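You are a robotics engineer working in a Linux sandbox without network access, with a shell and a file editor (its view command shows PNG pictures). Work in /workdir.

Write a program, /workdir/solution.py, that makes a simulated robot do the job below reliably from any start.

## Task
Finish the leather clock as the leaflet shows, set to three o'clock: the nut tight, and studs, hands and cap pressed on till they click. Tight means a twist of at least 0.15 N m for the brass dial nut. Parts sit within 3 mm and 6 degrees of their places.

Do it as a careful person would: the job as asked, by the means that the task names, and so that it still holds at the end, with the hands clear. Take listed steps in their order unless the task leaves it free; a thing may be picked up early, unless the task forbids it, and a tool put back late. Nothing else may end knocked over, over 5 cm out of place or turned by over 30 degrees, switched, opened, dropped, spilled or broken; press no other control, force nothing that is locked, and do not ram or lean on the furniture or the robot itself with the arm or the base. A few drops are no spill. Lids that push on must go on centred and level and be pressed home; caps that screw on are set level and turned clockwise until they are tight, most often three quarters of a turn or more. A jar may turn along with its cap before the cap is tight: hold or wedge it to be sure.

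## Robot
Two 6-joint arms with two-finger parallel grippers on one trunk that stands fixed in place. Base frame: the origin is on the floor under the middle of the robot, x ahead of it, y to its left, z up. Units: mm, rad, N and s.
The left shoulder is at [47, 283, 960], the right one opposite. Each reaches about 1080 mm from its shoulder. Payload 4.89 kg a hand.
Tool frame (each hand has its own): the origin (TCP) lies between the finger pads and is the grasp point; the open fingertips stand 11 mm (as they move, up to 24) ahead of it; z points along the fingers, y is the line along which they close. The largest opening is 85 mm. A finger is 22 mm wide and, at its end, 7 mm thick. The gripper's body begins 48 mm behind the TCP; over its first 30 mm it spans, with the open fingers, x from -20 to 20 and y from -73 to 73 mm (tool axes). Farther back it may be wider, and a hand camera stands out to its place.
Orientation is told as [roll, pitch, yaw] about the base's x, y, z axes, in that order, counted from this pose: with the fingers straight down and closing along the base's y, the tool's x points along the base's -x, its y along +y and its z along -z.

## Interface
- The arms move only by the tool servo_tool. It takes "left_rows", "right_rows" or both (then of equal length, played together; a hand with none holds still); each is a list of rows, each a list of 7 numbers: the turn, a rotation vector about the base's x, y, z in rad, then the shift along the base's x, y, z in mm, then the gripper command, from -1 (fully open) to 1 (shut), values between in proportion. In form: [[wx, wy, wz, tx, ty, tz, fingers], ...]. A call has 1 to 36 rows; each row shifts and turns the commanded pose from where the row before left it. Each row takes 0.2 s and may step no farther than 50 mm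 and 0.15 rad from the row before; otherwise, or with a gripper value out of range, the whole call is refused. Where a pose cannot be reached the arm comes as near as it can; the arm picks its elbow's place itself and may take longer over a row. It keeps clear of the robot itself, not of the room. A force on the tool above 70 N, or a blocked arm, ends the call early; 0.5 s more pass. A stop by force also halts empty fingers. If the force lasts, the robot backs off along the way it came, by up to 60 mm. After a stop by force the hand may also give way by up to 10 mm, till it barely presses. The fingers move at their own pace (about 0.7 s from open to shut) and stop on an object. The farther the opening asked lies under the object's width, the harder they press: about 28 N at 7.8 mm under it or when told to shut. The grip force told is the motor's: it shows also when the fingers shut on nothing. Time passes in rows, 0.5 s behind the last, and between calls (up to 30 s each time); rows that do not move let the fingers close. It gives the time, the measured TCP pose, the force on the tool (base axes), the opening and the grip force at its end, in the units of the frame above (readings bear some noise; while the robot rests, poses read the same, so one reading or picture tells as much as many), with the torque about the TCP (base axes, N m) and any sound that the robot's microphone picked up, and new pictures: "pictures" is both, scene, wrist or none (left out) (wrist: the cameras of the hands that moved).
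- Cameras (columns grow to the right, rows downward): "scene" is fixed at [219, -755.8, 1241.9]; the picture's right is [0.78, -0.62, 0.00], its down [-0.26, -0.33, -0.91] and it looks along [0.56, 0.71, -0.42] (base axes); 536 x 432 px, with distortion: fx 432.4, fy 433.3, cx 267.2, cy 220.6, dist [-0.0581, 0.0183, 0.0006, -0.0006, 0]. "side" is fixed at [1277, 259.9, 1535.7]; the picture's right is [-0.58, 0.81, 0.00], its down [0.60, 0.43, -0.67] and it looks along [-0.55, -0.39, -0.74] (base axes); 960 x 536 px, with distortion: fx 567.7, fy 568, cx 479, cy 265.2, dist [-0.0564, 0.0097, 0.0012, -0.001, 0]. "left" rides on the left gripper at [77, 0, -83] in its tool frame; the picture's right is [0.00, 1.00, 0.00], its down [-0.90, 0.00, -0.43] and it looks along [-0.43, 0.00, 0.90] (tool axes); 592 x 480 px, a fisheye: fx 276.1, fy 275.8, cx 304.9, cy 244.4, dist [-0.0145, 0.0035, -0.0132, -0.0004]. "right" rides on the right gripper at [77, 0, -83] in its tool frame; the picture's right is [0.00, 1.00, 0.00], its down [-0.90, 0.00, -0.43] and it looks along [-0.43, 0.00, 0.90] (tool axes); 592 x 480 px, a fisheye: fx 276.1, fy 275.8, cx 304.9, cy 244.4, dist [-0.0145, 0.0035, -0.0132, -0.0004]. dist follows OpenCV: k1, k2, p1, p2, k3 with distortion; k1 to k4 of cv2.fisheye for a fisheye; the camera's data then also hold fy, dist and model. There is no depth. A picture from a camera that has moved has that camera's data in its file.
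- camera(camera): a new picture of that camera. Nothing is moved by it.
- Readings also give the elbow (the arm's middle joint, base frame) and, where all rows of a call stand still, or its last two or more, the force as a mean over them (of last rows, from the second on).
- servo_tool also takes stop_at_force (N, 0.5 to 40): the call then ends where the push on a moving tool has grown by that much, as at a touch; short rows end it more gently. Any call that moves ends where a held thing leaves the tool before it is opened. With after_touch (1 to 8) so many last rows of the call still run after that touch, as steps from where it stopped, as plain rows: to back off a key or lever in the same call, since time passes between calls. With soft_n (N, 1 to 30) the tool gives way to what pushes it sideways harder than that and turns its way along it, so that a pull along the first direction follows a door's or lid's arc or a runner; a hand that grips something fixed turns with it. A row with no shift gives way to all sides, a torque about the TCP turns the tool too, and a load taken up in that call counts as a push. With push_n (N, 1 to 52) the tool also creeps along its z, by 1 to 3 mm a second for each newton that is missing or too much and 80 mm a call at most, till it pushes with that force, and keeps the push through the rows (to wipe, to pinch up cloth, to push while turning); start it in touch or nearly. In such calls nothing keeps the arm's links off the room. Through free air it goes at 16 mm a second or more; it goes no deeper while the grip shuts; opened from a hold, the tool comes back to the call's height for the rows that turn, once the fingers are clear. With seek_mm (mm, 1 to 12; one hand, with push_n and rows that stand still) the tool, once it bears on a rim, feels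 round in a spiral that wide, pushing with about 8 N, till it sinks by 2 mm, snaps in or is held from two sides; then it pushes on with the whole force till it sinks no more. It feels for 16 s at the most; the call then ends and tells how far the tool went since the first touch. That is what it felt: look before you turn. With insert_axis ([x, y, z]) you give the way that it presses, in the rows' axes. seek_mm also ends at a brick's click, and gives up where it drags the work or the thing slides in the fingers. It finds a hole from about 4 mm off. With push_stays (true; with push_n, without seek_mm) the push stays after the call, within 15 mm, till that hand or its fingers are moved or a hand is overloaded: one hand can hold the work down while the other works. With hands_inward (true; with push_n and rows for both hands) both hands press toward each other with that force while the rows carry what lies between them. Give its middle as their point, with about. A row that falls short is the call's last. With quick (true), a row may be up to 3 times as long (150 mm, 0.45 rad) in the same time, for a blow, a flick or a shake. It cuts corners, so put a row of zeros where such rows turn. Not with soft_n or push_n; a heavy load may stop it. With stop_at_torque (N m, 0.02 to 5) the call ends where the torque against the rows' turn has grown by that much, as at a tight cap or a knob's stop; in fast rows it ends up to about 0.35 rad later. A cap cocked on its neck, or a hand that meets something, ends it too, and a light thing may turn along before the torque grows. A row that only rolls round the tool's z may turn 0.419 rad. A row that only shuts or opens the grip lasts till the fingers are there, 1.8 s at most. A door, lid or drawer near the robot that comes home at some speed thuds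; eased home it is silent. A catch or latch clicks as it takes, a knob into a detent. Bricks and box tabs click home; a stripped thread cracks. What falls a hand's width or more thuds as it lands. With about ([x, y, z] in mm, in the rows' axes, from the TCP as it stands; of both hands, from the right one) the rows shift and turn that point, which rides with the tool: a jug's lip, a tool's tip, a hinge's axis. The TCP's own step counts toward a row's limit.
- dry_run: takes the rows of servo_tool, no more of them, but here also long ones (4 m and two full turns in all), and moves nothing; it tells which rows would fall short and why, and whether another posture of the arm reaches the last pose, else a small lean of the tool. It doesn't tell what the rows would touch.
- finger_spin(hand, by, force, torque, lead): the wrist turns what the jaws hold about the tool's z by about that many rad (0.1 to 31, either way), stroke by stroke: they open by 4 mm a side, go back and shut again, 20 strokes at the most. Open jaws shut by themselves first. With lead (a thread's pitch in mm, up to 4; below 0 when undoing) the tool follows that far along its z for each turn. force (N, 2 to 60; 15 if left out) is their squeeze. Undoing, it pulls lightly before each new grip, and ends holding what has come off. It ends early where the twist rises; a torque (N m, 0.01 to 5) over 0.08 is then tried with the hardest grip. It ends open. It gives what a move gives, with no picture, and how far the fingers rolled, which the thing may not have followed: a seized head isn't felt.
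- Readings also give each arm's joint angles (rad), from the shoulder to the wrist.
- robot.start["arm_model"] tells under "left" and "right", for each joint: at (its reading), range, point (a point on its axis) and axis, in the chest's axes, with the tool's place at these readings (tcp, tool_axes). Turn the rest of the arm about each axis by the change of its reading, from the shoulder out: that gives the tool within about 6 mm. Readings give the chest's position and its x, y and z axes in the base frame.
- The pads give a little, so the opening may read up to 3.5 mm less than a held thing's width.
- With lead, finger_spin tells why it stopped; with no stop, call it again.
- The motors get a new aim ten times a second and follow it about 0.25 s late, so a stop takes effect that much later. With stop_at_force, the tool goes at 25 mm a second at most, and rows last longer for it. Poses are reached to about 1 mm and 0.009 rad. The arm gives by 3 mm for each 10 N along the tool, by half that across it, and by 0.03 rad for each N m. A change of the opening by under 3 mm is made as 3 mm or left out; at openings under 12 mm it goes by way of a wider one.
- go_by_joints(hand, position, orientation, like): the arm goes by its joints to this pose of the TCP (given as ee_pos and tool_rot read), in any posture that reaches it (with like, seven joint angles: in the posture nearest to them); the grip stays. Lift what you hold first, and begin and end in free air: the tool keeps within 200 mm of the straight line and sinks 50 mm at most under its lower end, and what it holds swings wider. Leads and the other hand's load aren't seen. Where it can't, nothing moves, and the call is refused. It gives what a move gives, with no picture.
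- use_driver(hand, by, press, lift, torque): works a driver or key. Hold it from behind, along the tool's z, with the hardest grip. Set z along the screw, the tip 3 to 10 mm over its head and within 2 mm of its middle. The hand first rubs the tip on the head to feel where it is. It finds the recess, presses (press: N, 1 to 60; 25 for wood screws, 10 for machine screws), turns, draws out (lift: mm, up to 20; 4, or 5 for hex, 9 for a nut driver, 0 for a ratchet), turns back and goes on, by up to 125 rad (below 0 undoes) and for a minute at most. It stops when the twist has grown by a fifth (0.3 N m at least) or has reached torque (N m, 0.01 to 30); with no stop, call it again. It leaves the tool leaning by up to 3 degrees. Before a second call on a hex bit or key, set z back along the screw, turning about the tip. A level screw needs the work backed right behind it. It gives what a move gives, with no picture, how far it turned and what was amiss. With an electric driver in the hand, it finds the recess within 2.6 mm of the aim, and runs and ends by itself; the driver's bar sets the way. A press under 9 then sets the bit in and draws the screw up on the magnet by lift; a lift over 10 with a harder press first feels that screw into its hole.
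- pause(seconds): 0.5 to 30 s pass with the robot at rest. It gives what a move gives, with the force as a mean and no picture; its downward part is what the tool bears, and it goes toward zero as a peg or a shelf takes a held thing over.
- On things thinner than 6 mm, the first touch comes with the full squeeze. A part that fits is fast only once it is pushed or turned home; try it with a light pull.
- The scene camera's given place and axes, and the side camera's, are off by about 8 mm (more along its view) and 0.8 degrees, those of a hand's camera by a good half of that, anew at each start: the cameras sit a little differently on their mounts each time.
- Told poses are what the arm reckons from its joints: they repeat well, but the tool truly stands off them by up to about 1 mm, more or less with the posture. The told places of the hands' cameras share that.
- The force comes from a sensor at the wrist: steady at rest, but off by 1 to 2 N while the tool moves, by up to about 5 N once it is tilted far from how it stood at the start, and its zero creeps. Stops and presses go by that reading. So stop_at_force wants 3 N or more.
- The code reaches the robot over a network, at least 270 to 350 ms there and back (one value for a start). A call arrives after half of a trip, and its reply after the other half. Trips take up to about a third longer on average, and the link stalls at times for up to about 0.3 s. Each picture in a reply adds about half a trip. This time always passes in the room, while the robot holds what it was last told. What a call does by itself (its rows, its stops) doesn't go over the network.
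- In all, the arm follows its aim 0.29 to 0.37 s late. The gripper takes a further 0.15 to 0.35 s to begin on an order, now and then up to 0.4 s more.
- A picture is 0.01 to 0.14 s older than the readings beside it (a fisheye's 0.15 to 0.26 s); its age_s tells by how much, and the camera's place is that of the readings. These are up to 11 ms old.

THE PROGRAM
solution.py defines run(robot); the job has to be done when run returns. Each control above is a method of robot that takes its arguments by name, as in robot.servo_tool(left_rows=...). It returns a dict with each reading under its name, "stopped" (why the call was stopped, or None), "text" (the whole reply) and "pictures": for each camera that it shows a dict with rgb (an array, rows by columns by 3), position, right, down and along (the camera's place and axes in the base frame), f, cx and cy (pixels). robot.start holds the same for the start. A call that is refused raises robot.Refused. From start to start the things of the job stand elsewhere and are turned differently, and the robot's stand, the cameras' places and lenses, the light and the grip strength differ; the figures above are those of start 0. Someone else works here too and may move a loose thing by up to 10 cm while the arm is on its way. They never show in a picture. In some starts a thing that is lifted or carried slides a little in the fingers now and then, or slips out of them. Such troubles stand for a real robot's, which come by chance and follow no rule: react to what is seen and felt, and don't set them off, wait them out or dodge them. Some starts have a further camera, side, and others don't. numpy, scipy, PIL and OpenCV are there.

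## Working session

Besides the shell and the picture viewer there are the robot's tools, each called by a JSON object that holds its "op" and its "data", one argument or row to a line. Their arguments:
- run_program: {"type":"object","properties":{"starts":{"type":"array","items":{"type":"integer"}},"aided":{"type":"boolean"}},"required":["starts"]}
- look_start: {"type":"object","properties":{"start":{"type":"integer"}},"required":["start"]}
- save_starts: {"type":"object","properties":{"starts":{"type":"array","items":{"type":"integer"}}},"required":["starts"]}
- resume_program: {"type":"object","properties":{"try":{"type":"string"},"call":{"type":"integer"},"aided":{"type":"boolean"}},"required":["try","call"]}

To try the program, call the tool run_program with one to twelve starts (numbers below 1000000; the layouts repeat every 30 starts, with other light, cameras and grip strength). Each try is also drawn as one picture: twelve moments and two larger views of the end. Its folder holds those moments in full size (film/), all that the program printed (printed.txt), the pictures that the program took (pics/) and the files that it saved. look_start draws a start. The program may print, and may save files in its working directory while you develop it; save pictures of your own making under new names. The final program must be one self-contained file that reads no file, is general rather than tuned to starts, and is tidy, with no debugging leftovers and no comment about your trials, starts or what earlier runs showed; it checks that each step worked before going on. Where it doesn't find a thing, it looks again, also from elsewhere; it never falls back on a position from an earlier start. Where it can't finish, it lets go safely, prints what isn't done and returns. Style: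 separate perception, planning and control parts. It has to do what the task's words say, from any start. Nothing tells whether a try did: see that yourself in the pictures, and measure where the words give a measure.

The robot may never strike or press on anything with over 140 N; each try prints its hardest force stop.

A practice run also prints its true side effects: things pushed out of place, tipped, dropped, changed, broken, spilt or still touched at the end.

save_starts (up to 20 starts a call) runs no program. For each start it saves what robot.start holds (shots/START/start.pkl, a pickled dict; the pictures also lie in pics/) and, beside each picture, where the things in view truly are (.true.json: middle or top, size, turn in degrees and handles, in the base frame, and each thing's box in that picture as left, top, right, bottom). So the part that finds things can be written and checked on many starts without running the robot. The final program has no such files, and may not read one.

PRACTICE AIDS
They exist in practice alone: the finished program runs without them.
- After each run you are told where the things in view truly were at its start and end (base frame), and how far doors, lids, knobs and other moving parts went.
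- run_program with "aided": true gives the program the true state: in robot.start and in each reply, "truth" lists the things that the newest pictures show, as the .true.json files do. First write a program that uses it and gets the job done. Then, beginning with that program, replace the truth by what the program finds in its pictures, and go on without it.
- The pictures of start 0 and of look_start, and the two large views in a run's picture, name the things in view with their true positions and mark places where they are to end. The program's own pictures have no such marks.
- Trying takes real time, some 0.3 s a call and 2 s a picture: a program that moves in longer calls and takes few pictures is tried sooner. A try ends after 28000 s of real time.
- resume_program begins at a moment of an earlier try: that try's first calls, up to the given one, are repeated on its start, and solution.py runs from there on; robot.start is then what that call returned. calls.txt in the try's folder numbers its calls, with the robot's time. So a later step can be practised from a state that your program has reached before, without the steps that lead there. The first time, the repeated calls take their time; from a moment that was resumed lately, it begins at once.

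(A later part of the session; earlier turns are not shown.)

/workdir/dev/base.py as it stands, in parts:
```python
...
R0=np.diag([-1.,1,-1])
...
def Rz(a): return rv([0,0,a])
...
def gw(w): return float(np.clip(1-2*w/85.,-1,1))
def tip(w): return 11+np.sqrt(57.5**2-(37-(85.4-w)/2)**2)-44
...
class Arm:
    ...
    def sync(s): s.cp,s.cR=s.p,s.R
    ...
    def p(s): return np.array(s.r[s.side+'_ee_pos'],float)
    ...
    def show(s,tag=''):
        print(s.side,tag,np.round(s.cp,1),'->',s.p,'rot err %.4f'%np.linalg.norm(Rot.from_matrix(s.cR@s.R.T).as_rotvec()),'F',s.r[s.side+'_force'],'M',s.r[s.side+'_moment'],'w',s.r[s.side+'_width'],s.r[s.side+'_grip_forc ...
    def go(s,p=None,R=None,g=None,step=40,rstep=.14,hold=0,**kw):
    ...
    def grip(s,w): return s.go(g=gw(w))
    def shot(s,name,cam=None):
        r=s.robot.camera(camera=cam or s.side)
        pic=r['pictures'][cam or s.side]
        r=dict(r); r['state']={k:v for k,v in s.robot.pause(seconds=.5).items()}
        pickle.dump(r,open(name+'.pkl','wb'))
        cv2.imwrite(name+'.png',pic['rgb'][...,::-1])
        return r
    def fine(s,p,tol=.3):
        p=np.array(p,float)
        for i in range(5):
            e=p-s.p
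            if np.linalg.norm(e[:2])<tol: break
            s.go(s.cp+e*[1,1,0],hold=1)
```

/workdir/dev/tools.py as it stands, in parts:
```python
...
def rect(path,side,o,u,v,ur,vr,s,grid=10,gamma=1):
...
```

{"op": "resume_program", "data": {
  "try": "runs/007_start0",
  "call": 40,
  "aided": true
}}

```text
start 0: the program ran to its end; ended at 114 s after 33 calls; force stops 0; side effects: none; picture: runs/008_start0/film.png
truly, at the start (base frame, mm): leather clock dial middle [801.0, -98.0, 778.0], turned -90.0 degrees; leather rosette middle [692.0, 244.0, 748.0], turned 179.0 degrees; turquoise stud middle [653.0, 173.0, 755.0], turned 97.0 degrees; round silver stud middle [791.0, 99.0, 752.0], turned 110.0 degrees; round silver stud middle [639.0, -250.0, 752.0], turned 169.0 degrees; black pyramid stud middle [828.0, -242.0, 753.0], turned -85.0 degrees; round silver stud middle [812.0, 46.0, 752.0], turned -149.0 degrees; round silver stud middle [950.0, -449.0, 752.0], turned 46.0 degrees; black pyramid stud middle [653.0, 97.0, 754.0], turned -60.0 degrees; round silver stud middle [810.0, -450.0, 752.0], turned 92.0 degrees; round silver stud middle [984.0, 82.0, 743.0], turned -67.0 degrees; black pyramid stud middle [750.0, -459.0, 754.0], turned 17.0 degrees; round silver stud middle [872.0, 246.0, 752.0], turned 72.0 degrees; round silver stud middle [903.0, -450.0, 752.0], turned -159.0 degrees; brass dial nut middle [781.0, 261.0, 748.0], turned 125.0 degrees; short hour hand middle [937.0, -258.0, 748.0], turned -70.0 degrees
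truly, at the end (base frame, mm): leather clock dial middle [801.0, -97.0, 778.0], turned -90.0 degrees; leather rosette middle [692.0, 244.0, 748.0], turned 179.0 degrees; turquoise stud middle [653.0, 173.0, 755.0], turned 97.0 degrees; round silver stud middle [791.0, 99.0, 752.0], turned 110.0 degrees; round silver stud middle [639.0, -250.0, 752.0], turned 169.0 degrees; black pyramid stud middle [828.0, -242.0, 753.0], turned -85.0 degrees; round silver stud middle [812.0, 46.0, 752.0], turned -149.0 degrees; round silver stud middle [950.0, -449.0, 752.0], turned 46.0 degrees; black pyramid stud middle [653.0, 97.0, 754.0], turned -60.0 degrees; round silver stud middle [810.0, -450.0, 752.0], turned 92.0 degrees; round silver stud middle [987.0, 81.0, 743.0], turned -22.0 degrees; black pyramid stud middle [791.0, -183.0, 776.0], turned 0.0 degrees; round silver stud middle [873.0, 246.0, 752.0], turned 72.0 degrees; round silver stud middle [903.0, -449.0, 752.0], turned -159.0 degrees; brass dial nut middle [781.0, 262.0, 748.0], turned 125.0 degrees; short hour hand middle [937.0, -258.0, 748.0], turned -70.0 degrees
1, 0.0, 0.4] M [-0.03, 0.02, 0.01] w 18.0 27.5 None t 82.1 {}
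right go [ 788.8 -182.2  800.8] -> [ 788.9 -182.6  800.8] rot err 0.0020 F [0.1, 0.4, 1.4] M [-0.08, 0.01, 0.01] w 18.0 28.0 None t 83.8 {}
right go [ 788.8 -182.2  799.8] -> [ 788.9 -182.6  800.7] rot err 0.0020 F [-0.2, 0.1, 3.1] M [-0.06, -0.01, 0.01] w 18.0 27.9 None t 85.4 {}
right go [ 788.8 -182.2  798.8] -> [ 788.9 -182.6  800.6] rot err 0.0020 F [-0.5, 0.2, 5.0] M [-0.08, 0.02, 0.01] w 18.0 27.8 None t 87.0 {}
right go [ 788.8 -182.2  797.8] -> [ 788.9 -182.6  800.6] rot err 0.0020 F [-1.2, -0.1, 7.2] M [-0.06, 0.03, 0.01] w 18.0 27.6 None t 88.7 {}
right go [ 788.8 -182.2  796.8] -> [ 789.  -182.5  800.5] rot err 0.0028 F [-1.3, -0.1, 9.2] M [-0.06, 0.11, 0.01] w 18.0 27.6 None t 90.3 {}
right go [ 788.8 -182.2  795.8] -> [ 789.  -182.5  800.5] rot err 0.0028 F [-2.2, -0.3, 11.3] M [-0.07, 0.11, 0.01] w 18.0 28.0 None t 92.0 {}
right go [ 788.8 -182.2  794.8] -> [ 789.1 -182.5  800.4] rot err 0.0028 F [-3.2, -0.6, 13.0] M [-0.05, 0.07, 0.0] w 18.0 27.9 None t 93.6 {}
right go [ 788.8 -182.2  793.8] -> [ 789.1 -182.4  800.3] rot err 0.0028 F [-3.7, -0.9, 14.8] M [-0.05, 0.08, 0.01] w 18.0 27.5 None t 95.2 {}
right go [ 788.8 -182.2  792.8] -> [ 789.2 -182.4  800.3] rot err 0.0028 F [-3.5, -0.4, 15.0] M [-0.1, 0.07, 0.01] w 18.0 28.4 None t 96.8 {}
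right go [ 788.8 -182.2  791.8] -> [ 788.9 -182.6  799.3] rot err 0.0022 F [-4.5, -1.2, 15.4] M [-0.11, 0.16, 0.01] w 18.0 27.4 None t 98.4 {'heard': 'snap'}
right go [ 788.8 -182.2  790.8] -> [ 788.9 -182.6  799.3] rot err 0.0049 F [-4.3, -1.0, 17.2] M [-0.05, 0.08, -0.02] w 18.0 28.0 None t 100.0 {}
right go [ 788.8 -182.2  789.8] -> [ 789.  -182.6  799.3] rot err 0.0049 F [-4.6, -0.9, 19.0] M [-0.08, 0.11, -0.02] w 18.0 27.6 None t 101.6 {}
right go [ 788.8 -182.2  788.8] -> [ 789.1 -182.6  799.2] rot err 0.0049 F [-5.3, -0.9, 20.8] M [-0.1, 0.13, 0.0] w 18.0 28.1 None t 103.2 {}
right go [ 788.8 -182.2  787.8] -> [ 789.5 -182.6  798.5] rot err 0.0055 F [-4.8, -1.0, 21.6] M [-0.11, 0.13, 0.02] w 18.0 27.4 None t 104.8 {}
right go [ 788.8 -182.2  786.8] -> [ 789.6 -182.5  798.1] rot err 0.0055 F [-3.2, -2.1, 22.5] M [-0.13, 0.14, 0.02] w 18.0 27.8 None t 106.5 {}
right go [ 788.8 -182.2  786.8] -> [ 789.7 -182.5  798. ] rot err 0.0055 F [0.4, 0.5, 0.7] M [-0.09, 0.03, 0.0] w 32.0 0.0 None t 110.8 {}
right go [ 789.2 -182.3  851.3] -> [ 789.1 -182.1  846.6] rot err 0.0040 F [-0.2, 0.4, -0.6] M [-0.07, -0.05, -0.01] w 32.0 0.1 None t 112.2 {}
```

```bash
cd /workdir; d=$(ls -d runs/* | tail -1); echo $d; grep -v '^left\|^chest\|^right_' $d/printed.txt | cut -c1-170
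```

```text
runs/008_start0
right go [ 788.5 -182.5  810.8] -> [ 788.9 -182.1  810.6] rot err 0.0000 F [0.0, 0.3, 0.6] M [-0.06, -0.02, 0.01] w 18.0 28.1 None t 64.6 {}
right go [ 788.5 -182.6  810.7] -> [ 788.3 -183.   810.9] rot err 0.0000 F [0.1, 0.5, 0.3] M [-0.08, -0.01, -0.01] w 18.0 28.0 None t 66.0 {}
right go [ 788.8 -182.2  810.8] -> [ 788.9 -182.2  810.7] rot err 0.0000 F [0.3, 0.3, -0.2] M [-0.05, 0.04, -0.01] w 18.0 28.2 None t 67.5 {}
right go [ 788.8 -182.2  809.8] -> [ 788.9 -182.3  809.7] rot err 0.0000 F [0.4, 0.3, 0.1] M [-0.05, 0.05, -0.01] w 18.0 28.1 None t 69.0 {}
right go [ 788.8 -182.2  808.8] -> [ 788.8 -182.3  808.7] rot err 0.0000 F [0.1, 0.5, 0.2] M [-0.1, 0.02, 0.0] w 18.0 28.0 None t 70.7 {}
right go [ 788.8 -182.2  807.8] -> [ 788.9 -182.3  807.4] rot err 0.0000 F [0.2, 0.3, 0.2] M [-0.06, 0.02, 0.0] w 18.0 28.5 None t 72.3 {}
right go [ 788.8 -182.2  806.8] -> [ 788.9 -182.3  806.6] rot err 0.0000 F [-0.1, 0.0, 0.3] M [-0.02, -0.03, 0.0] w 18.0 27.8 None t 74.0 {}
right go [ 788.8 -182.2  805.8] -> [ 789.  -182.3  805.9] rot err 0.0020 F [-0.4, -0.4, 1.1] M [-0.02, -0.04, 0.0] w 18.0 28.3 None t 75.6 {}
right go [ 788.8 -182.2  804.8] -> [ 788.8 -182.5  804.9] rot err 0.0020 F [0.2, -0.2, 0.2] M [-0.04, 0.02, 0.0] w 18.0 27.5 None t 77.3 {}
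right go [ 788.8 -182.2  803.8] -> [ 789.  -182.5  803.7] rot err 0.0000 F [0.1, 0.0, 0.0] M [-0.03, 0.0, 0.0] w 18.0 27.5 None t 78.9 {}
right go [ 788.8 -182.2  802.8] -> [ 788.7 -182.6  802.6] rot err 0.0000 F [0.2, -0.2, 0.6] M [0.0, 0.03, 0.01] w 18.0 27.9 None t 80.5 {}
right go [ 788.8 -182.2  801.8] -> [ 788.9 -182.6  801.4] rot err 0.0000 F [0.1, 0.0, 0.4] M [-0.03, 0.02, 0.01] w 18.0 27.5 None t 82.1 {}
right go [ 788.8 -182.2  800.8] -> [ 788.9 -182.6  800.8] rot err 0.0020 F [0.1, 0.4, 1.4] M [-0.08, 0.01, 0.01] w 18.0 28.0 None t 83.8 {}
right go [ 788.8 -182.2  799.8] -> [ 788.9 -182.6  800.7] rot err 0.0020 F [-0.2, 0.1, 3.1] M [-0.06, -0.01, 0.01] w 18.0 27.9 None t 85.4 {}
right go [ 788.8 -182.2  798.8] -> [ 788.9 -182.6  800.6] rot err 0.0020 F [-0.5, 0.2, 5.0] M [-0.08, 0.02, 0.01] w 18.0 27.8 None t 87.0 {}
right go [ 788.8 -182.2  797.8] -> [ 788.9 -182.6  800.6] rot err 0.0020 F [-1.2, -0.1, 7.2] M [-0.06, 0.03, 0.01] w 18.0 27.6 None t 88.7 {}
right go [ 788.8 -182.2  796.8] -> [ 789.  -182.5  800.5] rot err 0.0028 F [-1.3, -0.1, 9.2] M [-0.06, 0.11, 0.01] w 18.0 27.6 None t 90.3 {}
right go [ 788.8 -182.2  795.8] -> [ 789.  -182.5  800.5] rot err 0.0028 F [-2.2, -0.3, 11.3] M [-0.07, 0.11, 0.01] w 18.0 28.0 None t 92.0 {}
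right go [ 788.8 -182.2  794.8] -> [ 789.1 -182.5  800.4] rot err 0.0028 F [-3.2, -0.6, 13.0] M [-0.05, 0.07, 0.0] w 18.0 27.9 None t 93.6 {}
right go [ 788.8 -182.2  793.8] -> [ 789.1 -182.4  800.3] rot err 0.0028 F [-3.7, -0.9, 14.8] M [-0.05, 0.08, 0.01] w 18.0 27.5 None t 95.2 {}
right go [ 788.8 -182.2  792.8] -> [ 789.2 -182.4  800.3] rot err 0.0028 F [-3.5, -0.4, 15.0] M [-0.1, 0.07, 0.01] w 18.0 28.4 None t 96.8 {}
right go [ 788.8 -182.2  791.8] -> [ 788.9 -182.6  799.3] rot err 0.0022 F [-4.5, -1.2, 15.4] M [-0.11, 0.16, 0.01] w 18.0 27.4 None t 98.4 {'heard': 'snap'}
right go [ 788.8 -182.2  790.8] -> [ 788.9 -182.6  799.3] rot err 0.0049 F [-4.3, -1.0, 17.2] M [-0.05, 0.08, -0.02] w 18.0 28.0 None t 100.0 {}
right go [ 788.8 -182.2  789.8] -> [ 789.  -182.6  799.3] rot err 0.0049 F [-4.6, -0.9, 19.0] M [-0.08, 0.11, -0.02] w 18.0 27.6 None t 101.6 {}
right go [ 788.8 -182.2  788.8] -> [ 789.1 -182.6  799.2] rot err 0.0049 F [-5.3, -0.9, 20.8] M [-0.1, 0.13, 0.0] w 18.0 28.1 None t 103.2 {}
right go [ 788.8 -182.2  787.8] -> [ 789.5 -182.6  798.5] rot err 0.0055 F [-4.8, -1.0, 21.6] M [-0.11, 0.13, 0.02] w 18.0 27.4 None t 104.8 {}
right go [ 788.8 -182.2  786.8] -> [ 789.6 -182.5  798.1] rot err 0.0055 F [-3.2, -2.1, 22.5] M [-0.13, 0.14, 0.02] w 18.0 27.8 None t 106.5 {}
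right go [ 788.8 -182.2  786.8] -> [ 789.7 -182.5  798. ] rot err 0.0055 F [0.4, 0.5, 0.7] M [-0.09, 0.03, 0.0] w 32.0 0.0 None t 110.8 {}
right go [ 789.2 -182.3  851.3] -> [ 789.1 -182.1  846.6] rot err 0.0040 F [-0.2, 0.4, -0.6] M [-0.07, -0.05, -0.01] w 32.0 0.1 None t 112.2 {}
```

```bash
cd /workdir; python3 - <<'E'
import sys; sys.path.insert(0,'dev')
from tools import *
d='runs/003_start0/'
a=np.radians(-70); u=np.array([np.cos(a),np.sin(a),0]); v=np.array([np.sin(a),-np.cos(a),0])
i1=rect(d+'hour','right',[929.2,-236.6,745],u,v,(-15,95),(-15,15),8,grid=5,gamma=.7)
i1b=rect(d+'hour','right',[929.2,-236.6,751.5],u,v,(-15,95),(-15,15),8,grid=5,gamma=.5)
i2=rect(d+'minute','right',[680,-340,745],[0,1,0],[1,0,0],(-55,55),(-45,45),8,grid=5,gamma=.7)
i3=rect(d+'ros','left',[692,244,751.5],[0,1,0],[1,0,0],(-35,35),(-35,35),8,grid=5,gamma=.7)
i4=rect(d+'nut','left',[781,261,752.5],[0,1,0],[1,0,0],(-20,20),(-20,15),14,grid=5,gamma=.7)
i5=np.zeros((1200-560-490,560,3),np.uint8)
cv2.imwrite('v/a.png',np.hstack([np.vstack([i1,i1b,i2]),np.vstack([i3,i4,i5])]))
d='runs/007_start0/'
cv2.imwrite('v/b.png',rect(d+'wide5','right',[0,0,744],[0,1,0],[1,0,0],(-620,420),(540,1120),1.8,grid=50))
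E
```

```text
(no output)
```

View /workdir/v/a.png

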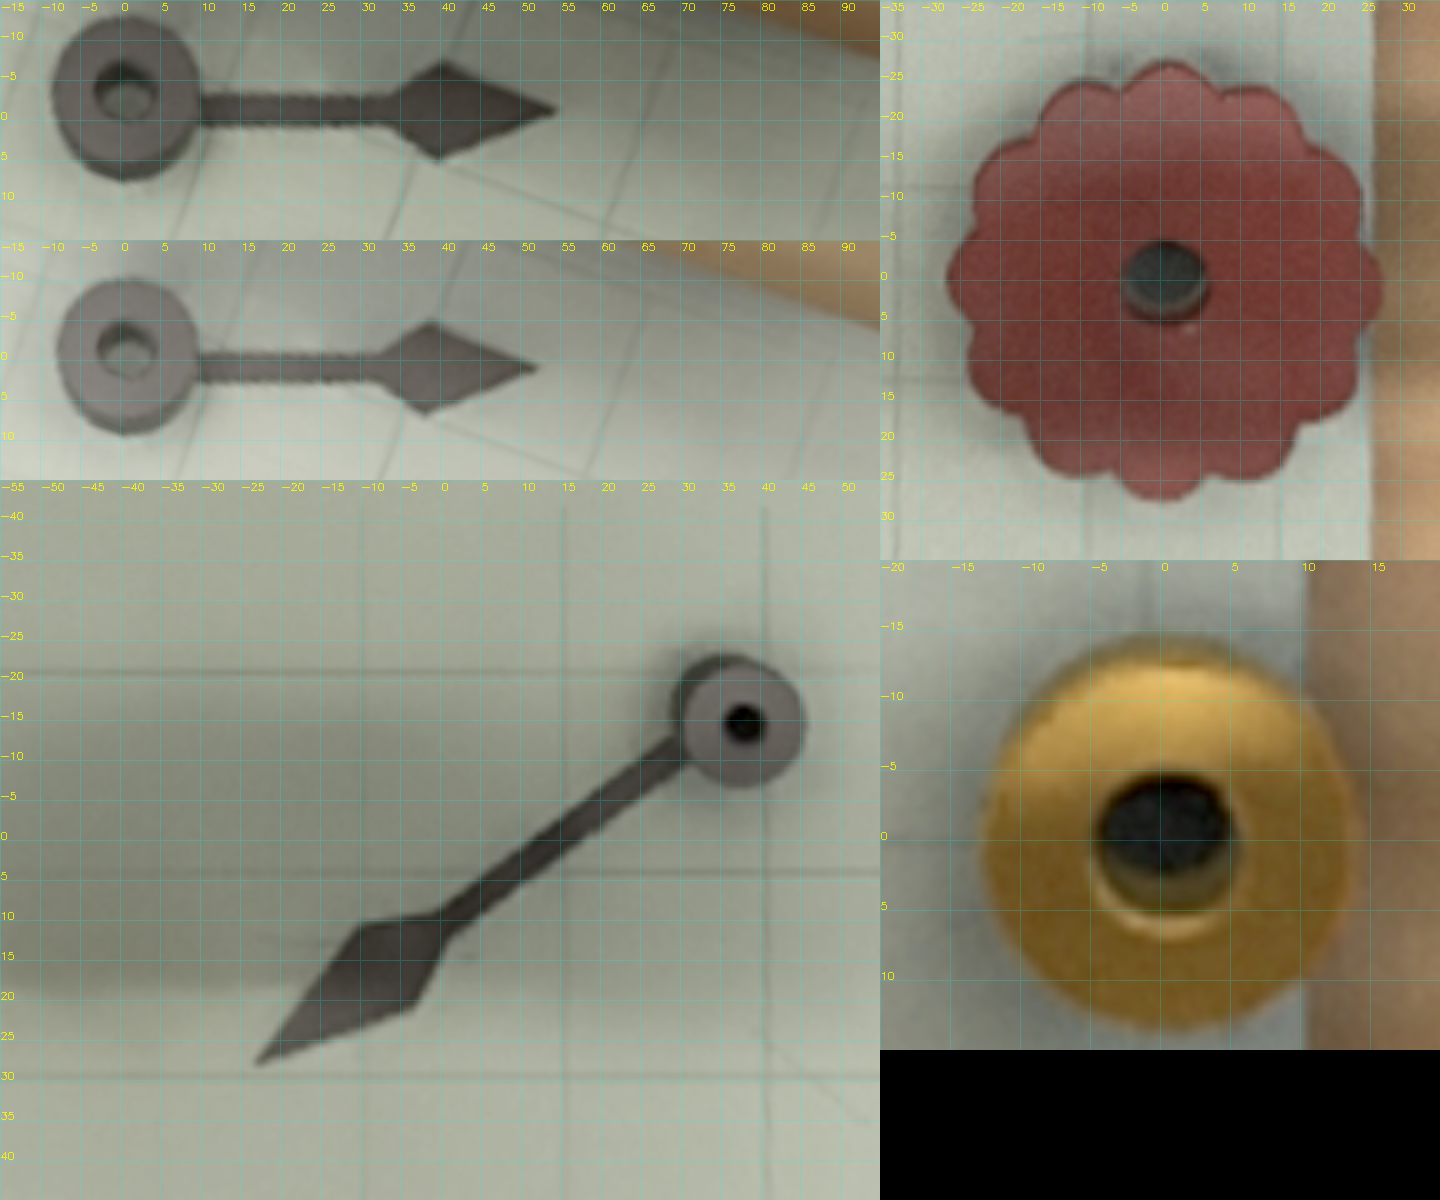

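View /workdir/v/b.png

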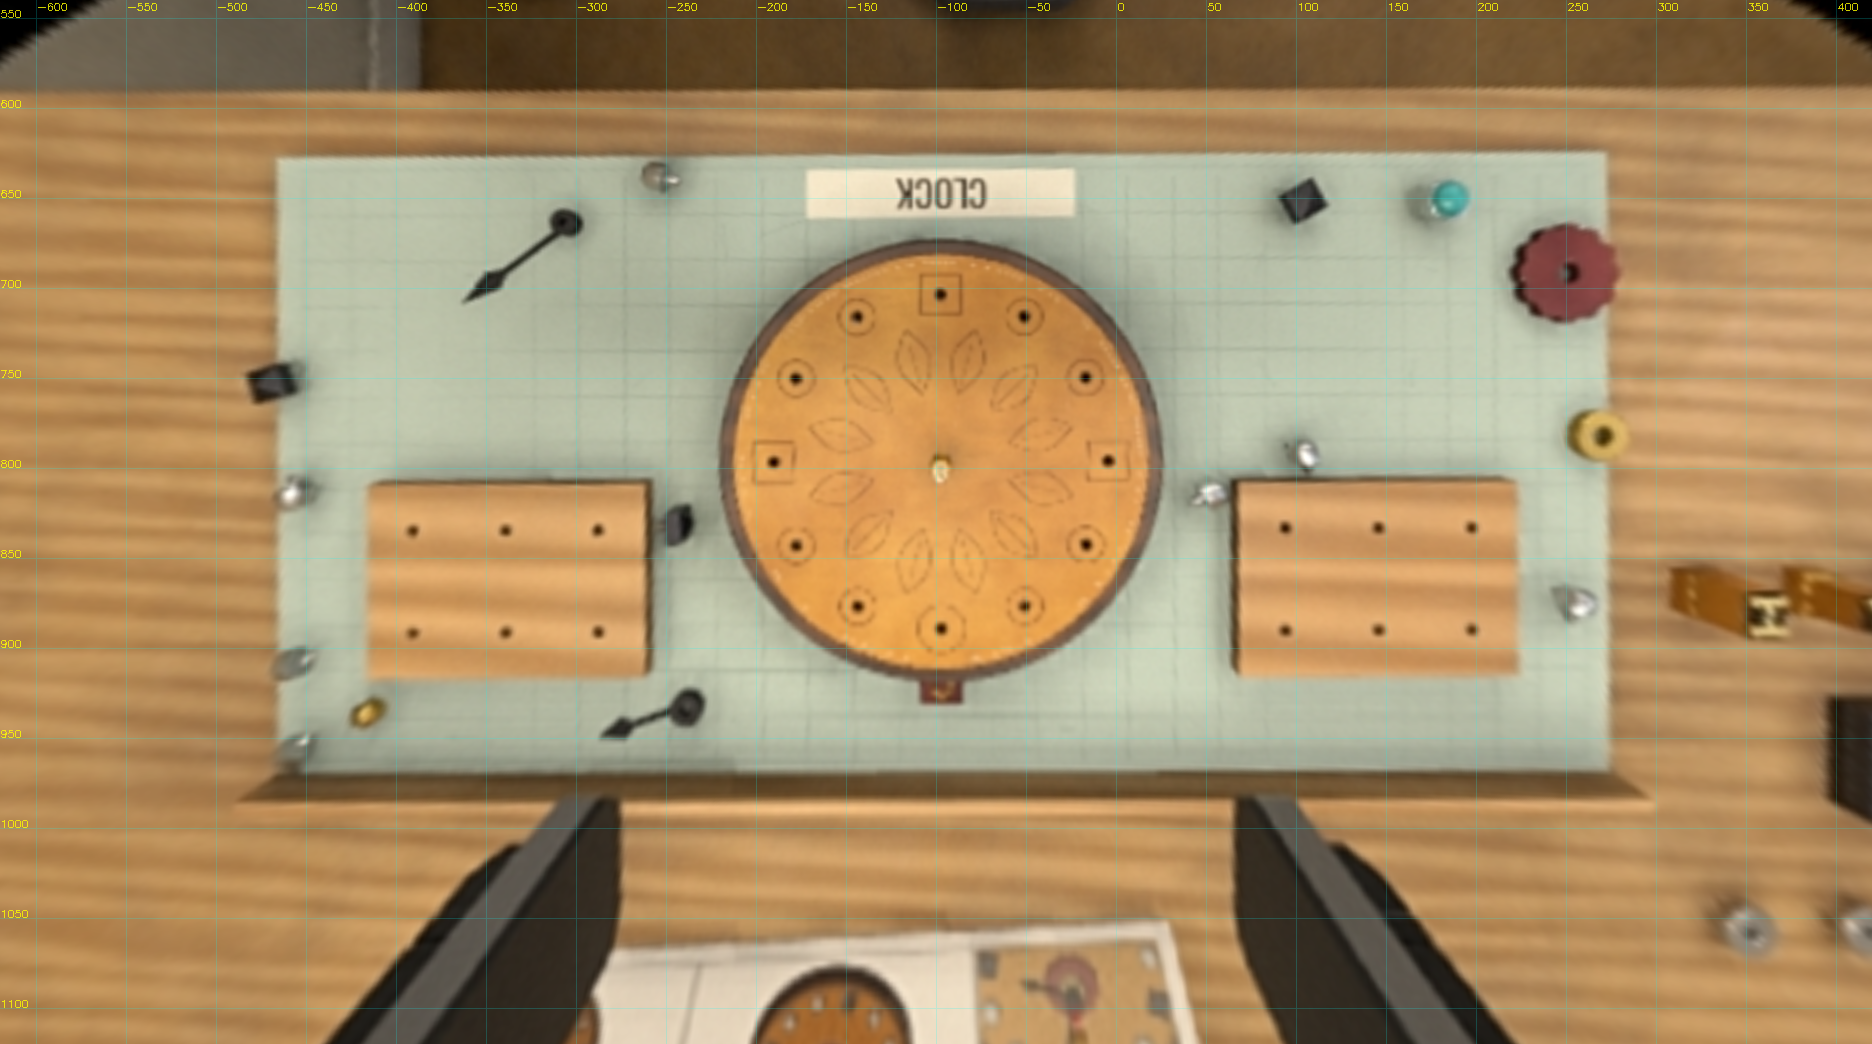

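```bash
cd /workdir; cat >> dev/base.py <<'E'
    def true(s):
        pic=s.robot.camera(camera=s.side)['pictures'][s.side]
        Rc=np.array([pic['right'],pic['down'],pic['along']]).T
        M=np.array([[0,1,0],[-.9028,0,-.43],[-.43,0,.9028]]).T
        Rt=Rc@M.T
        return np.array(pic['position'])-Rt@[76.9,0,-83.3]
    def align(s,p):
        e=s.p-s.true(); print('offset',e.round(2)); s.fine(np.array([p[0],p[1],0])+e); return e
    def still(s,n=2,**kw):
        s.r=s.robot.servo_tool(**{s.side+'_rows':[[0.]*6+[s.g]]*n},**kw); s.sync(); s.show('still'); print('   ',[l for l in s.r['text'].split('\n') if not l.startswith(('left','right','chest'))])
E
python3 - <<'E'
import sys; sys.path.insert(0,'dev')
from tools import *
d='runs/003_start0/'
ims=[rect(d+n,'right',[932,-411,z],[0,1,0],[1,0,0],(-15,15),(-15,15),14,grid=5,gamma=.7) for n in ('r1','hour') for z in (743.5,755)]
cv2.imwrite('v/a.png',np.hstack(ims))
E
cat > dev/e7.py <<'E'
def run(robot):
    R=Arm(robot,'right'); L=Arm(robot,'left')
    c=np.array([790.1,-97.5,773.5])
    R.go([500,-500,1000],R0)
    def pick(A,p,yaw,w0,z,w):
        Rm=Rz(np.radians(yaw))@R0
        A.go([*p,860],Rm,gw(w0)); A.go([*p,z+tip(w)],step=15,hold=1); A.align(p); A.grip(0); A.shot('g%d'%w); A.go([*p,860])
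    def down(A,zmin,fmax):
        f0=A.r[A.side+'_force'][2]
        while A.cp[2]>zmin:
            A.go(A.cp+[0,0,-1.5],hold=2,pictures='none')
            if A.r[A.side+'_force'][2]-f0>fmax: break
    pick(L,[692.2,244.2],0,68,745.5,54)
    L.go([c[0],c[1],860],R0); L.go([c[0],c[1],c[2]+43+2+tip(54)],hold=1); L.align(c); L.shot('ros_above')
    L.go([c[0],c[1],c[2]+19+2+tip(54)],step=4,stop_at_force=4)
    down(L,c[2]+tip(54)-4,6); L.shot('ros_in'); L.grip(66); L.go([c[0],c[1],860])
    pick(L,[781,261.3],0,40,746.5,27)
    L.go([c[0],c[1],860],R0); L.go([c[0],c[1],c[2]+43+3+tip(27)],hold=1); L.align(c); L.shot('nut_above')
    L.go([c[0],c[1],c[2]+19+3+tip(27)],step=4,stop_at_force=4)
    down(L,c[2]+8+tip(27)-4,6); L.shot('nut_in')
    for i in range(3):
        L.r=robot.finger_spin(hand='left',by=12,force=30,torque=.25,lead=1.0); L.sync(); L.show('spin'); print(L.r['text'])
        L.shot('spin%d'%i)
E
cat dev/base.py dev/e7.py > solution.py
```

```text
(no output)
```

View /workdir/v/a.png

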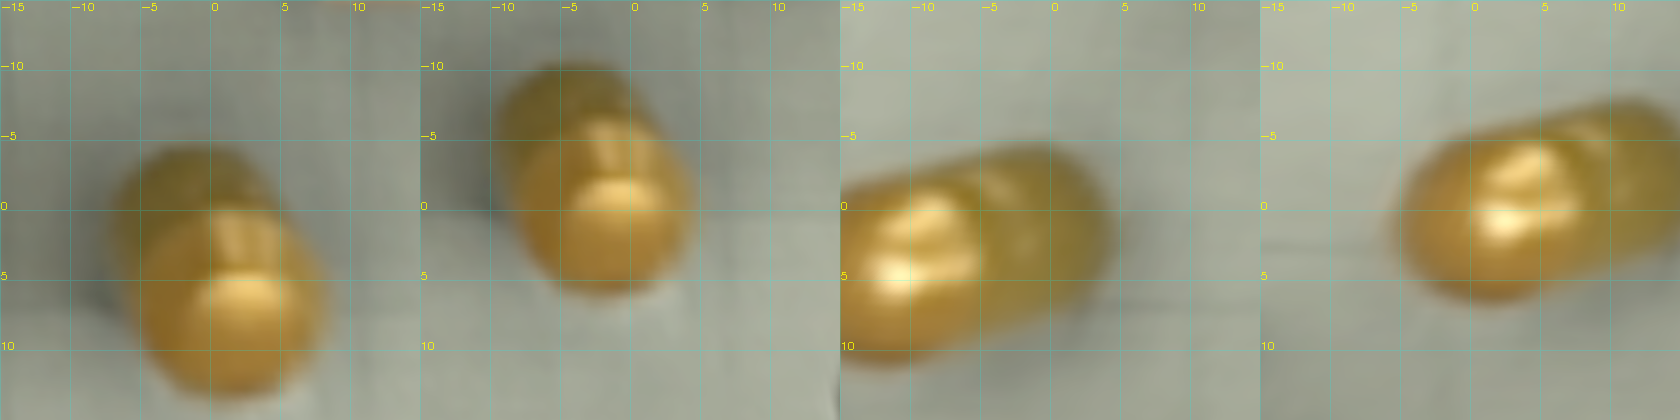

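{"op": "run_program", "data": {
  "starts": [0],
  "aided": true
}}

```text
start 0: the program ran to its end; ended at 270 s after 81 calls; force stops 0; side effects: none; picture: runs/009_start0/film.png
truly, at the start (base frame, mm): leather clock dial middle [801.0, -98.0, 778.0], turned -90.0 degrees; leather rosette middle [692.0, 244.0, 748.0], turned 179.0 degrees; turquoise stud middle [653.0, 173.0, 755.0], turned 97.0 degrees; round silver stud middle [791.0, 99.0, 752.0], turned 110.0 degrees; round silver stud middle [639.0, -250.0, 752.0], turned 169.0 degrees; black pyramid stud middle [828.0, -242.0, 753.0], turned -85.0 degrees; round silver stud middle [812.0, 46.0, 752.0], turned -149.0 degrees; round silver stud middle [950.0, -449.0, 752.0], turned 46.0 degrees; black pyramid stud middle [653.0, 97.0, 754.0], turned -60.0 degrees; round silver stud middle [810.0, -450.0, 752.0], turned 92.0 degrees; round silver stud middle [984.0, 82.0, 743.0], turned -67.0 degrees; black pyramid stud middle [750.0, -459.0, 754.0], turned 17.0 degrees; round silver stud middle [872.0, 246.0, 752.0], turned 72.0 degrees; round silver stud middle [903.0, -450.0, 752.0], turned -159.0 degrees; brass dial nut middle [781.0, 261.0, 748.0], turned 125.0 degrees; short hour hand middle [937.0, -258.0, 748.0], turned -70.0 degrees
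truly, at the end (base frame, mm): leather clock dial middle [801.0, -97.0, 778.0], turned -90.0 degrees; leather rosette middle [790.0, -97.0, 777.0], turned 179.0 degrees; turquoise stud middle [653.0, 173.0, 755.0], turned 97.0 degrees; round silver stud middle [791.0, 99.0, 752.0], turned 110.0 degrees; round silver stud middle [639.0, -250.0, 752.0], turned 169.0 degrees; black pyramid stud middle [828.0, -242.0, 753.0], turned -85.0 degrees; round silver stud middle [812.0, 46.0, 752.0], turned -149.0 degrees; round silver stud middle [950.0, -449.0, 752.0], turned 46.0 degrees; black pyramid stud middle [653.0, 97.0, 754.0], turned -60.0 degrees; round silver stud middle [810.0, -450.0, 752.0], turned 92.0 degrees; round silver stud middle [984.0, 82.0, 743.0], turned -67.0 degrees; black pyramid stud middle [750.0, -459.0, 754.0], turned 17.0 degrees; round silver stud middle [873.0, 246.0, 752.0], turned 72.0 degrees; round silver stud middle [903.0, -450.0, 752.0], turned -159.0 degrees; brass dial nut middle [790.0, -97.0, 786.0], turned -127.0 degrees; short hour hand middle [937.0, -259.0, 748.0], turned -70.0 degrees
.01]
left_width: 40.5
left_grip_force: 0.1
left_joint angles: [0.463, 1.199, 0.0, 0.527, 1.73, 1.559, -2.103]
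left_elbow: [411.1, 236.9, 1114.1]
right_ee_pos: [499.9, -499.9, 999.6]
right_tool_rot: [0.0, 0.0, 0.0]
right_force: [0.4, 0.4, 0.5]
right_mean force: [0.18, 0.37, 0.28]
right_moment: [-0.05, 0.04, -0.01]
right_width: 85.3
right_grip_force: 0.1
right_joint angles: [-0.485, -0.093, 0.0, 2.033, 1.941, 1.571, -0.485]
right_elbow: [29.0, -395.9, 1382.9]
chest position: [0.1, 0.0, 959.9]
chest axes: [[1.0, 0.0, 0.0], [0.0, 1.0, 0.0], [0.0, 0.0, 1.0]]
fingers rolled: 12.008
strokes: 5
left spin [790.1 -97.4 810.1] -> [790.1 -97.4 810.1] rot err 0.0000 F [-0.1, 0.3, 0.4] M [-0.05, -0.01, 0.0] w 40.5 0.1 None t 211.0 {'fingers rolled': 12.008, 'strokes': 5}
time_s: 211.0
left_ee_pos: [790.1, -97.4, 810.1]
left_tool_rot: [0.001, -0.017, -1.993]
left_force: [-0.1, 0.3, 0.4]
left_mean force: [-0.08, 0.08, 0.33]
left_moment: [-0.05, -0.01, 0.0]
left_width: 40.5
left_grip_force: 0.1
left_joint angles: [0.461, 1.201, 0.0, 0.529, 1.731, 1.553, -1.531]
left_elbow: [412.0, 237.1, 1114.0]
right_ee_pos: [499.9, -499.9, 999.6]
right_tool_rot: [0.0, 0.0, 0.0]
right_force: [0.5, 0.4, 0.4]
right_mean force: [0.34, 0.35, 0.38]
right_moment: [-0.05, 0.05, -0.01]
right_width: 85.3
right_grip_force: 0.1
right_joint angles: [-0.485, -0.093, 0.0, 2.033, 1.941, 1.571, -0.485]
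right_elbow: [29.0, -395.9, 1382.9]
chest position: [0.1, 0.0, 959.9]
chest axes: [[1.0, 0.0, 0.0], [0.0, 1.0, 0.0], [0.0, 0.0, 1.0]]
fingers rolled: 12.008
strokes: 5
left spin [789.7 -97.6 807.8] -> [789.7 -97.6 807.8] rot err 0.0000 F [-0.2, -0.3, -0.7] M [0.04, -0.03, 0.01] w 39.1 0.0 None t 268.4 {'fingers rolled': 12.008, 'strokes': 5}
time_s: 268.4
left_ee_pos: [789.7, -97.6, 807.8]
left_tool_rot: [-0.009, -0.011, -1.427]
left_force: [-0.2, -0.3, -0.7]
left_mean force: [0.09, -0.3, -0.54]
left_moment: [0.04, -0.03, 0.01]
left_width: 39.1
left_grip_force: 0.0
left_joint angles: [0.463, 1.206, 0.0, 0.524, 1.73, 1.557, -0.965]
left_elbow: [412.1, 237.0, 1112.0]
right_ee_pos: [499.9, -499.9, 999.6]
right_tool_rot: [0.0, 0.0, 0.0]
right_force: [0.5, 0.9, 0.5]
right_mean force: [0.41, 0.52, 0.53]
right_moment: [-0.12, 0.05, -0.01]
right_width: 85.3
right_grip_force: 0.0
right_joint angles: [-0.485, -0.093, 0.0, 2.033, 1.941, 1.571, -0.485]
right_elbow: [29.0, -395.9, 1382.9]
chest position: [0.1, 0.0, 959.9]
chest axes: [[1.0, 0.0, 0.0], [0.0, 1.0, 0.0], [0.0, 0.0, 1.0]]
fingers rolled: 12.008
strokes: 5
```

```bash
cd /workdir; d=$(ls -d runs/* | tail -1); echo $d; grep -v '^left_\|^chest\|^right_' $d/printed.txt | cut -c1-420 | sed 's/rot err/re/'
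```

```text
runs/009_start0
right go [ 500. -500. 1000.] -> [ 499.5 -500.2  999.8] re 0.0036 F [0.2, 0.8, 0.4] M [-0.14, 0.03, -0.02] w 85.3 0.0 None t 2.2 {}
left go [692.2 244.2 860. ] -> [691.7 244.5 860.3] re 0.0010 F [0.5, -0.3, -0.2] M [0.03, 0.07, 0.01] w 68.3 0.0 None t 4.2 {}
left go [692.2 244.2 765.9] -> [692.5 244.5 766.1] re 0.0000 F [0.2, 0.1, 0.0] M [0.0, 0.0, 0.01] w 68.3 0.0 None t 6.8 {}
offset [-0.19 -0.16 -0.39]
left go [691.8 243.9 766. ] -> [692.1 243.5 766.1] re 0.0000 F [0.6, 0.0, -0.1] M [0.0, 0.06, 0.01] w 68.3 0.1 None t 8.8 {}
left go [691.9 244.2 766. ] -> [691.1 244.3 766.2] re 0.0000 F [0.6, 0.2, 0.1] M [-0.04, 0.07, 0.0] w 68.3 0.0 None t 10.2 {}
left go [692.5 244.  766.1] -> [692.5 244.2 765.3] re 0.0000 F [-0.5, 0.0, -0.1] M [0.0, -0.09, -0.01] w 68.3 0.1 None t 11.6 {}
left go [692.  243.9 765.8] -> [691.9 243.4 765.3] re 0.0000 F [-0.5, -0.2, -0.1] M [0.04, -0.07, -0.01] w 68.3 0.0 None t 13.0 {}
left go [692.1 244.3 765.6] -> [692.6 244.4 765.1] re 0.0000 F [-0.4, -0.1, 0.3] M [0.03, -0.08, -0.01] w 68.3 0.0 None t 14.4 {}
left go [692.3 244.4 765.4] -> [692.4 244.5 765.3] re 0.0010 F [-0.4, -0.4, 0.2] M [0.06, -0.07, 0.0] w 54.1 27.7 None t 16.9 {}
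left go [692.2 244.2 860. ] -> [692.  244.4 860.4] re 0.0010 F [0.1, 0.2, -0.5] M [-0.03, 0.01, -0.02] w 54.1 27.6 None t 20.5 {}
left go [790.1 -97.5 860. ] -> [789.8 -98.1 860.5] re 0.0000 F [-0.3, -0.2, -0.2] M [0.01, -0.03, 0.0] w 54.1 27.6 None t 23.3 {}
left go [790.1 -97.5 838.9] -> [790.2 -97.4 838.9] re 0.0010 F [-0.1, -0.2, -0.3] M [0.01, -0.02, 0.01] w 54.1 27.7 None t 24.8 {}
offset [-0.13 -0.05 -0.13]
left go [790.1 -97.5 814.9] -> [790.4 -97.5 815.2] re 0.0010 F [0.3, 0.1, -0.2] M [-0.04, 0.04, 0.0] w 54.1 27.4 None t 29.3 {}
left go [790.1 -97.5 813.4] -> [790.3 -97.5 813.5] re 0.0010 F [-0.4, 0.2, 0.0] M [-0.02, -0.07, 0.02] w 54.1 27.7 None t 30.9 {}
left go [790.1 -97.5 811.9] -> [790.3 -97.5 811.9] re 0.0010 F [-0.2, 0.2, -0.4] M [-0.02, -0.04, 0.01] w 54.1 27.6 None t 32.6 {}
left go [790.1 -97.5 810.4] -> [790.2 -97.4 810. ] re 0.0010 F [-0.2, 0.0, 0.0] M [-0.01, -0.04, 0.01] w 54.1 27.9 None t 34.2 {}
left go [790.1 -97.5 808.9] -> [790.3 -97.4 809.2] re 0.0010 F [-0.2, 0.0, 0.0] M [0.0, -0.03, 0.01] w 54.1 27.9 None t 35.8 {}
left go [790.1 -97.5 807.4] -> [790.1 -97.5 807.3] re 0.0010 F [0.2, 0.3, 0.0] M [-0.05, 0.02, 0.0] w 54.1 27.8 None t 37.5 {}
left go [790.1 -97.5 805.9] -> [790.5 -97.5 806. ] re 0.0010 F [-0.6, -0.3, 0.0] M [0.03, -0.09, 0.01] w 54.1 27.3 None t 39.1 {}
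left go [790.1 -97.5 804.4] -> [790.5 -97.5 804.3] re 0.0010 F [0.0, 0.0, 0.2] M [0.01, 0.0, 0.01] w 54.1 27.7 None t 40.7 {}
left go [790.1 -97.5 802.9] -> [790.3 -97.4 803. ] re 0.0010 F [0.5, 0.2, 0.0] M [-0.03, 0.07, 0.02] w 54.1 27.9 None t 42.3 {}
left go [790.1 -97.5 801.4] -> [790.5 -97.4 801.2] re 0.0010 F [0.3, 0.3, -0.4] M [-0.04, 0.02, 0.01] w 54.1 27.3 None t 43.9 {}
left go [790.1 -97.5 799.9] -> [790.3 -97.5 800.1] re 0.0010 F [0.0, 0.0, -0.7] M [0.01, -0.01, 0.01] w 54.1 27.7 None t 45.5 {}
left go [790.1 -97.5 798.4] -> [790.2 -97.2 798. ] re 0.0010 F [-0.2, 0.0, -0.4] M [-0.01, -0.03, 0.01] w 54.1 27.8 None t 47.2 {}
left go [790.1 -97.5 796.9] -> [790.6 -97.5 797.1] re 0.0010 F [-0.2, -0.5, -0.4] M [0.06, -0.05, -0.01] w 54.1 27.8 None t 48.8 {}
left go [790.1 -97.5 795.4] -> [790.4 -97.5 795. ] re 0.0010 F [-0.3, 0.0, 0.1] M [0.01, -0.04, 0.0] w 54.1 27.7 None t 50.5 {}
left go [790.1 -97.5 793.9] -> [790.4 -97.5 794.3] re 0.0000 F [-0.1, -0.6, 0.4] M [0.1, -0.04, 0.0] w 54.1 28.6 None t 52.2 {}
left go [790.1 -97.5 792.4] -> [790.4 -97.5 794.3] re 0.0000 F [-1.0, -0.3, 3.8] M [0.14, -0.03, 0.01] w 54.1 27.4 None t 53.9 {}
left go [790.1 -97.5 790.9] -> [790.4 -97.5 794.3] re 0.0000 F [-1.3, 0.2, 5.6] M [0.09, 0.0, 0.02] w 54.1 27.8 None t 55.5 {}
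left go [790.1 -97.5 789.4] -> [790.4 -97.5 794.2] re 0.0020 F [-2.0, 0.7, 9.5] M [0.12, 0.04, 0.01] w 54.1 27.8 None t 57.1 {}
left go [790.1 -97.5 789.4] -> [790.5 -97.5 794.2] re 0.0020 F [-0.5, -0.6, 0.3] M [0.09, -0.07, 0.01] w 66.0 0.1 None t 61.3 {}
left go [790.1 -97.5 860. ] -> [789.9 -97.2 858.5] re 0.0022 F [0.1, 0.3, -0.2] M [-0.05, 0.0, 0.0] w 66.0 0.1 None t 62.8 {}
left go [781.  261.3 860. ] -> [780.9 261.7 859.3] re 0.0022 F [-0.4, -0.4, 0.1] M [0.05, -0.06, 0.0] w 40.1 0.1 None t 65.7 {}
left go [781.  261.3 770.5] -> [781.1 261.4 769.5] re 0.0022 F [-0.1, -0.9, 0.4] M [0.13, 0.0, 0.01] w 40.1 0.1 None t 68.2 {}
offset [-0.06 -0.25 -0.24]
left go [780.9 261.  770.1] -> [781.  261.4 769.5] re 0.0022 F [-0.1, -0.8, 0.4] M [0.11, -0.02, 0.01] w 40.1 0.1 None t 70.2 {}
left go [780.9 260.8 769.8] -> [780.4 260.6 769.4] re 0.0022 F [-0.6, -0.1, -0.3] M [0.02, -0.09, 0.01] w 40.1 0.1 None t 71.6 {}
left go [781.2 261.2 769.7] -> [781.  261.5 769.5] re 0.0022 F [0.0, -0.2, -0.2] M [0.01, 0.0, 0.01] w 40.1 0.0 None t 73.0 {}
left go [781.1 260.8 769.6] -> [781.7 260.6 769.3] re 0.0022 F [0.2, -0.4, 0.3] M [0.05, 0.02, 0.01] w 40.1 0.0 None t 74.4 {}
left go [780.6 261.2 769.5] -> [780.4 260.5 769.5] re 0.0022 F [0.1, 0.0, 0.1] M [0.0, 0.03, 0.01] w 40.1 0.2 None t 75.8 {}
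left go [780.5 260.9 769.5] -> [780.4 260.5 769.7] re 0.0022 F [0.2, -0.2, 0.5] M [0.0, 0.04, 0.01] w 26.9 28.0 None t 77.5 {}
left go [781.  261.3 860. ] -> [780.7 261.5 859.7] re 0.0022 F [0.0, 0.0, -0.8] M [0.01, 0.01, 0.0] w 26.9 28.0 None t 80.8 {}
left go [790.1 -97.5 860. ] -> [789.4 -97.4 860.5] re 0.0020 F [-0.5, 0.3, 0.3] M [-0.05, -0.07, 0.01] w 26.9 27.4 None t 83.7 {}
left go [790.1 -97.5 843.5] -> [790.1 -98.2 842.7] re 0.0020 F [0.0, 0.0, -0.6] M [0.0, -0.01, 0.03] w 26.9 27.6 None t 85.1 {}
offset [-0.37 -0.43 -0.56]
left go [789.7 -97.5 843.2] -> [789.5 -97.5 842.9] re 0.0022 F [-0.1, -0.2, -0.8] M [0.02, -0.02, 0.02] w 26.9 27.5 None t 87.2 {}
left go [789.9 -97.9 843.1] -> [789.4 -97.5 842.9] re 0.0020 F [-0.3, -0.1, -0.4] M [0.0, -0.06, 0.02] w 26.9 27.5 None t 88.6 {}
left go [790.  -98.2 843. ] -> [790.3 -98.  842.5] re 0.0020 F [-0.3, -0.5, -0.7] M [0.06, -0.06, 0.01] w 26.9 27.8 None t 90.1 {}
left go [789.5 -98.1 842.8] -> [790.3 -97.9 842.7] re 0.0022 F [-0.1, -0.6, -0.5] M [0.07, -0.03, 0.01] w 26.9 27.7 None t 91.5 {}
left go [789.3 -98.  842.8] -> [789.4 -97.6 843.8] re 0.0022 F [0.3, -0.3, -0.4] M [0.04, 0.02, 0.02] w 26.9 28.1 None t 92.8 {}
left go [790.1 -97.5 819.5] -> [789.8 -97.2 819. ] re 0.0022 F [0.2, -0.5, 0.0] M [0.06, 0.03, 0.03] w 26.9 28.2 None t 97.0 {}
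left go [790.1 -97.5 818. ] -> [789.6 -97.1 817.8] re 0.0022 F [-0.1, 0.0, -0.7] M [-0.01, -0.01, 0.03] w 26.9 27.8 None t 98.7 {}
left go [790.1 -97.5 816.5] -> [789.5 -97.2 816.2] re 0.0022 F [0.0, -0.2, -0.4] M [0.0, 0.02, 0.03] w 26.9 27.7 None t 100.3 {}
left go [790.1 -97.5 815. ] -> [789.2 -97.4 814.2] re 0.0010 F [-0.8, -1.5, -0.5] M [0.0, 0.09, 0.01] w 26.9 28.0 None t 102.0 {}
left go [790.1 -97.5 813.5] -> [789.4 -97.4 812.6] re 0.0022 F [-1.1, 0.4, -0.5] M [-0.09, -0.04, 0.01] w 26.9 27.6 None t 103.6 {}
left go [790.1 -97.5 812. ] -> [789.4 -97.4 812.6] re 0.0010 F [-2.7, -1.3, 1.5] M [-0.05, -0.03, 0.02] w 26.9 28.0 None t 105.2 {}
left go [790.1 -97.5 810.5] -> [789.4 -97.4 812.6] re 0.0022 F [-1.3, 0.1, 3.5] M [-0.03, 0.05, 0.0] w 26.9 28.1 None t 106.8 {}
left go [790.1 -97.5 809. ] -> [789.4 -97.3 812.6] re 0.0054 F [-2.8, 0.9, 7.1] M [-0.08, -0.04, -0.02] w 26.9 27.5 None t 108.4 {}
left spin [789.8 -97.7 811.9] -> [789.8 -97.7 811.9] re 0.0000 F [0.1, -0.5, 0.1] M [0.07, 0.01, 0.01] w 40.5 0.1 None t 154.6 {'fingers rolled': 12.008, 'strokes': 5}
time_s: 154.6
fingers rolled: 12.008
strokes: 5
left spin [790.1 -97.4 810.1] -> [790.1 -97.4 810.1] re 0.0000 F [-0.1, 0.3, 0.4] M [-0.05, -0.01, 0.0] w 40.5 0.1 None t 211.0 {'fingers rolled': 12.008, 'strokes': 5}
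time_s: 211.0
fingers rolled: 12.008
strokes: 5
left spin [789.7 -97.6 807.8] -> [789.7 -97.6 807.8] re 0.0000 F [-0.2, -0.3, -0.7] M [0.04, -0.03, 0.01] w 39.1 0.0 None t 268.4 {'fingers rolled': 12.008, 'strokes': 5}
time_s: 268.4
fingers rolled: 12.008
strokes: 5
```

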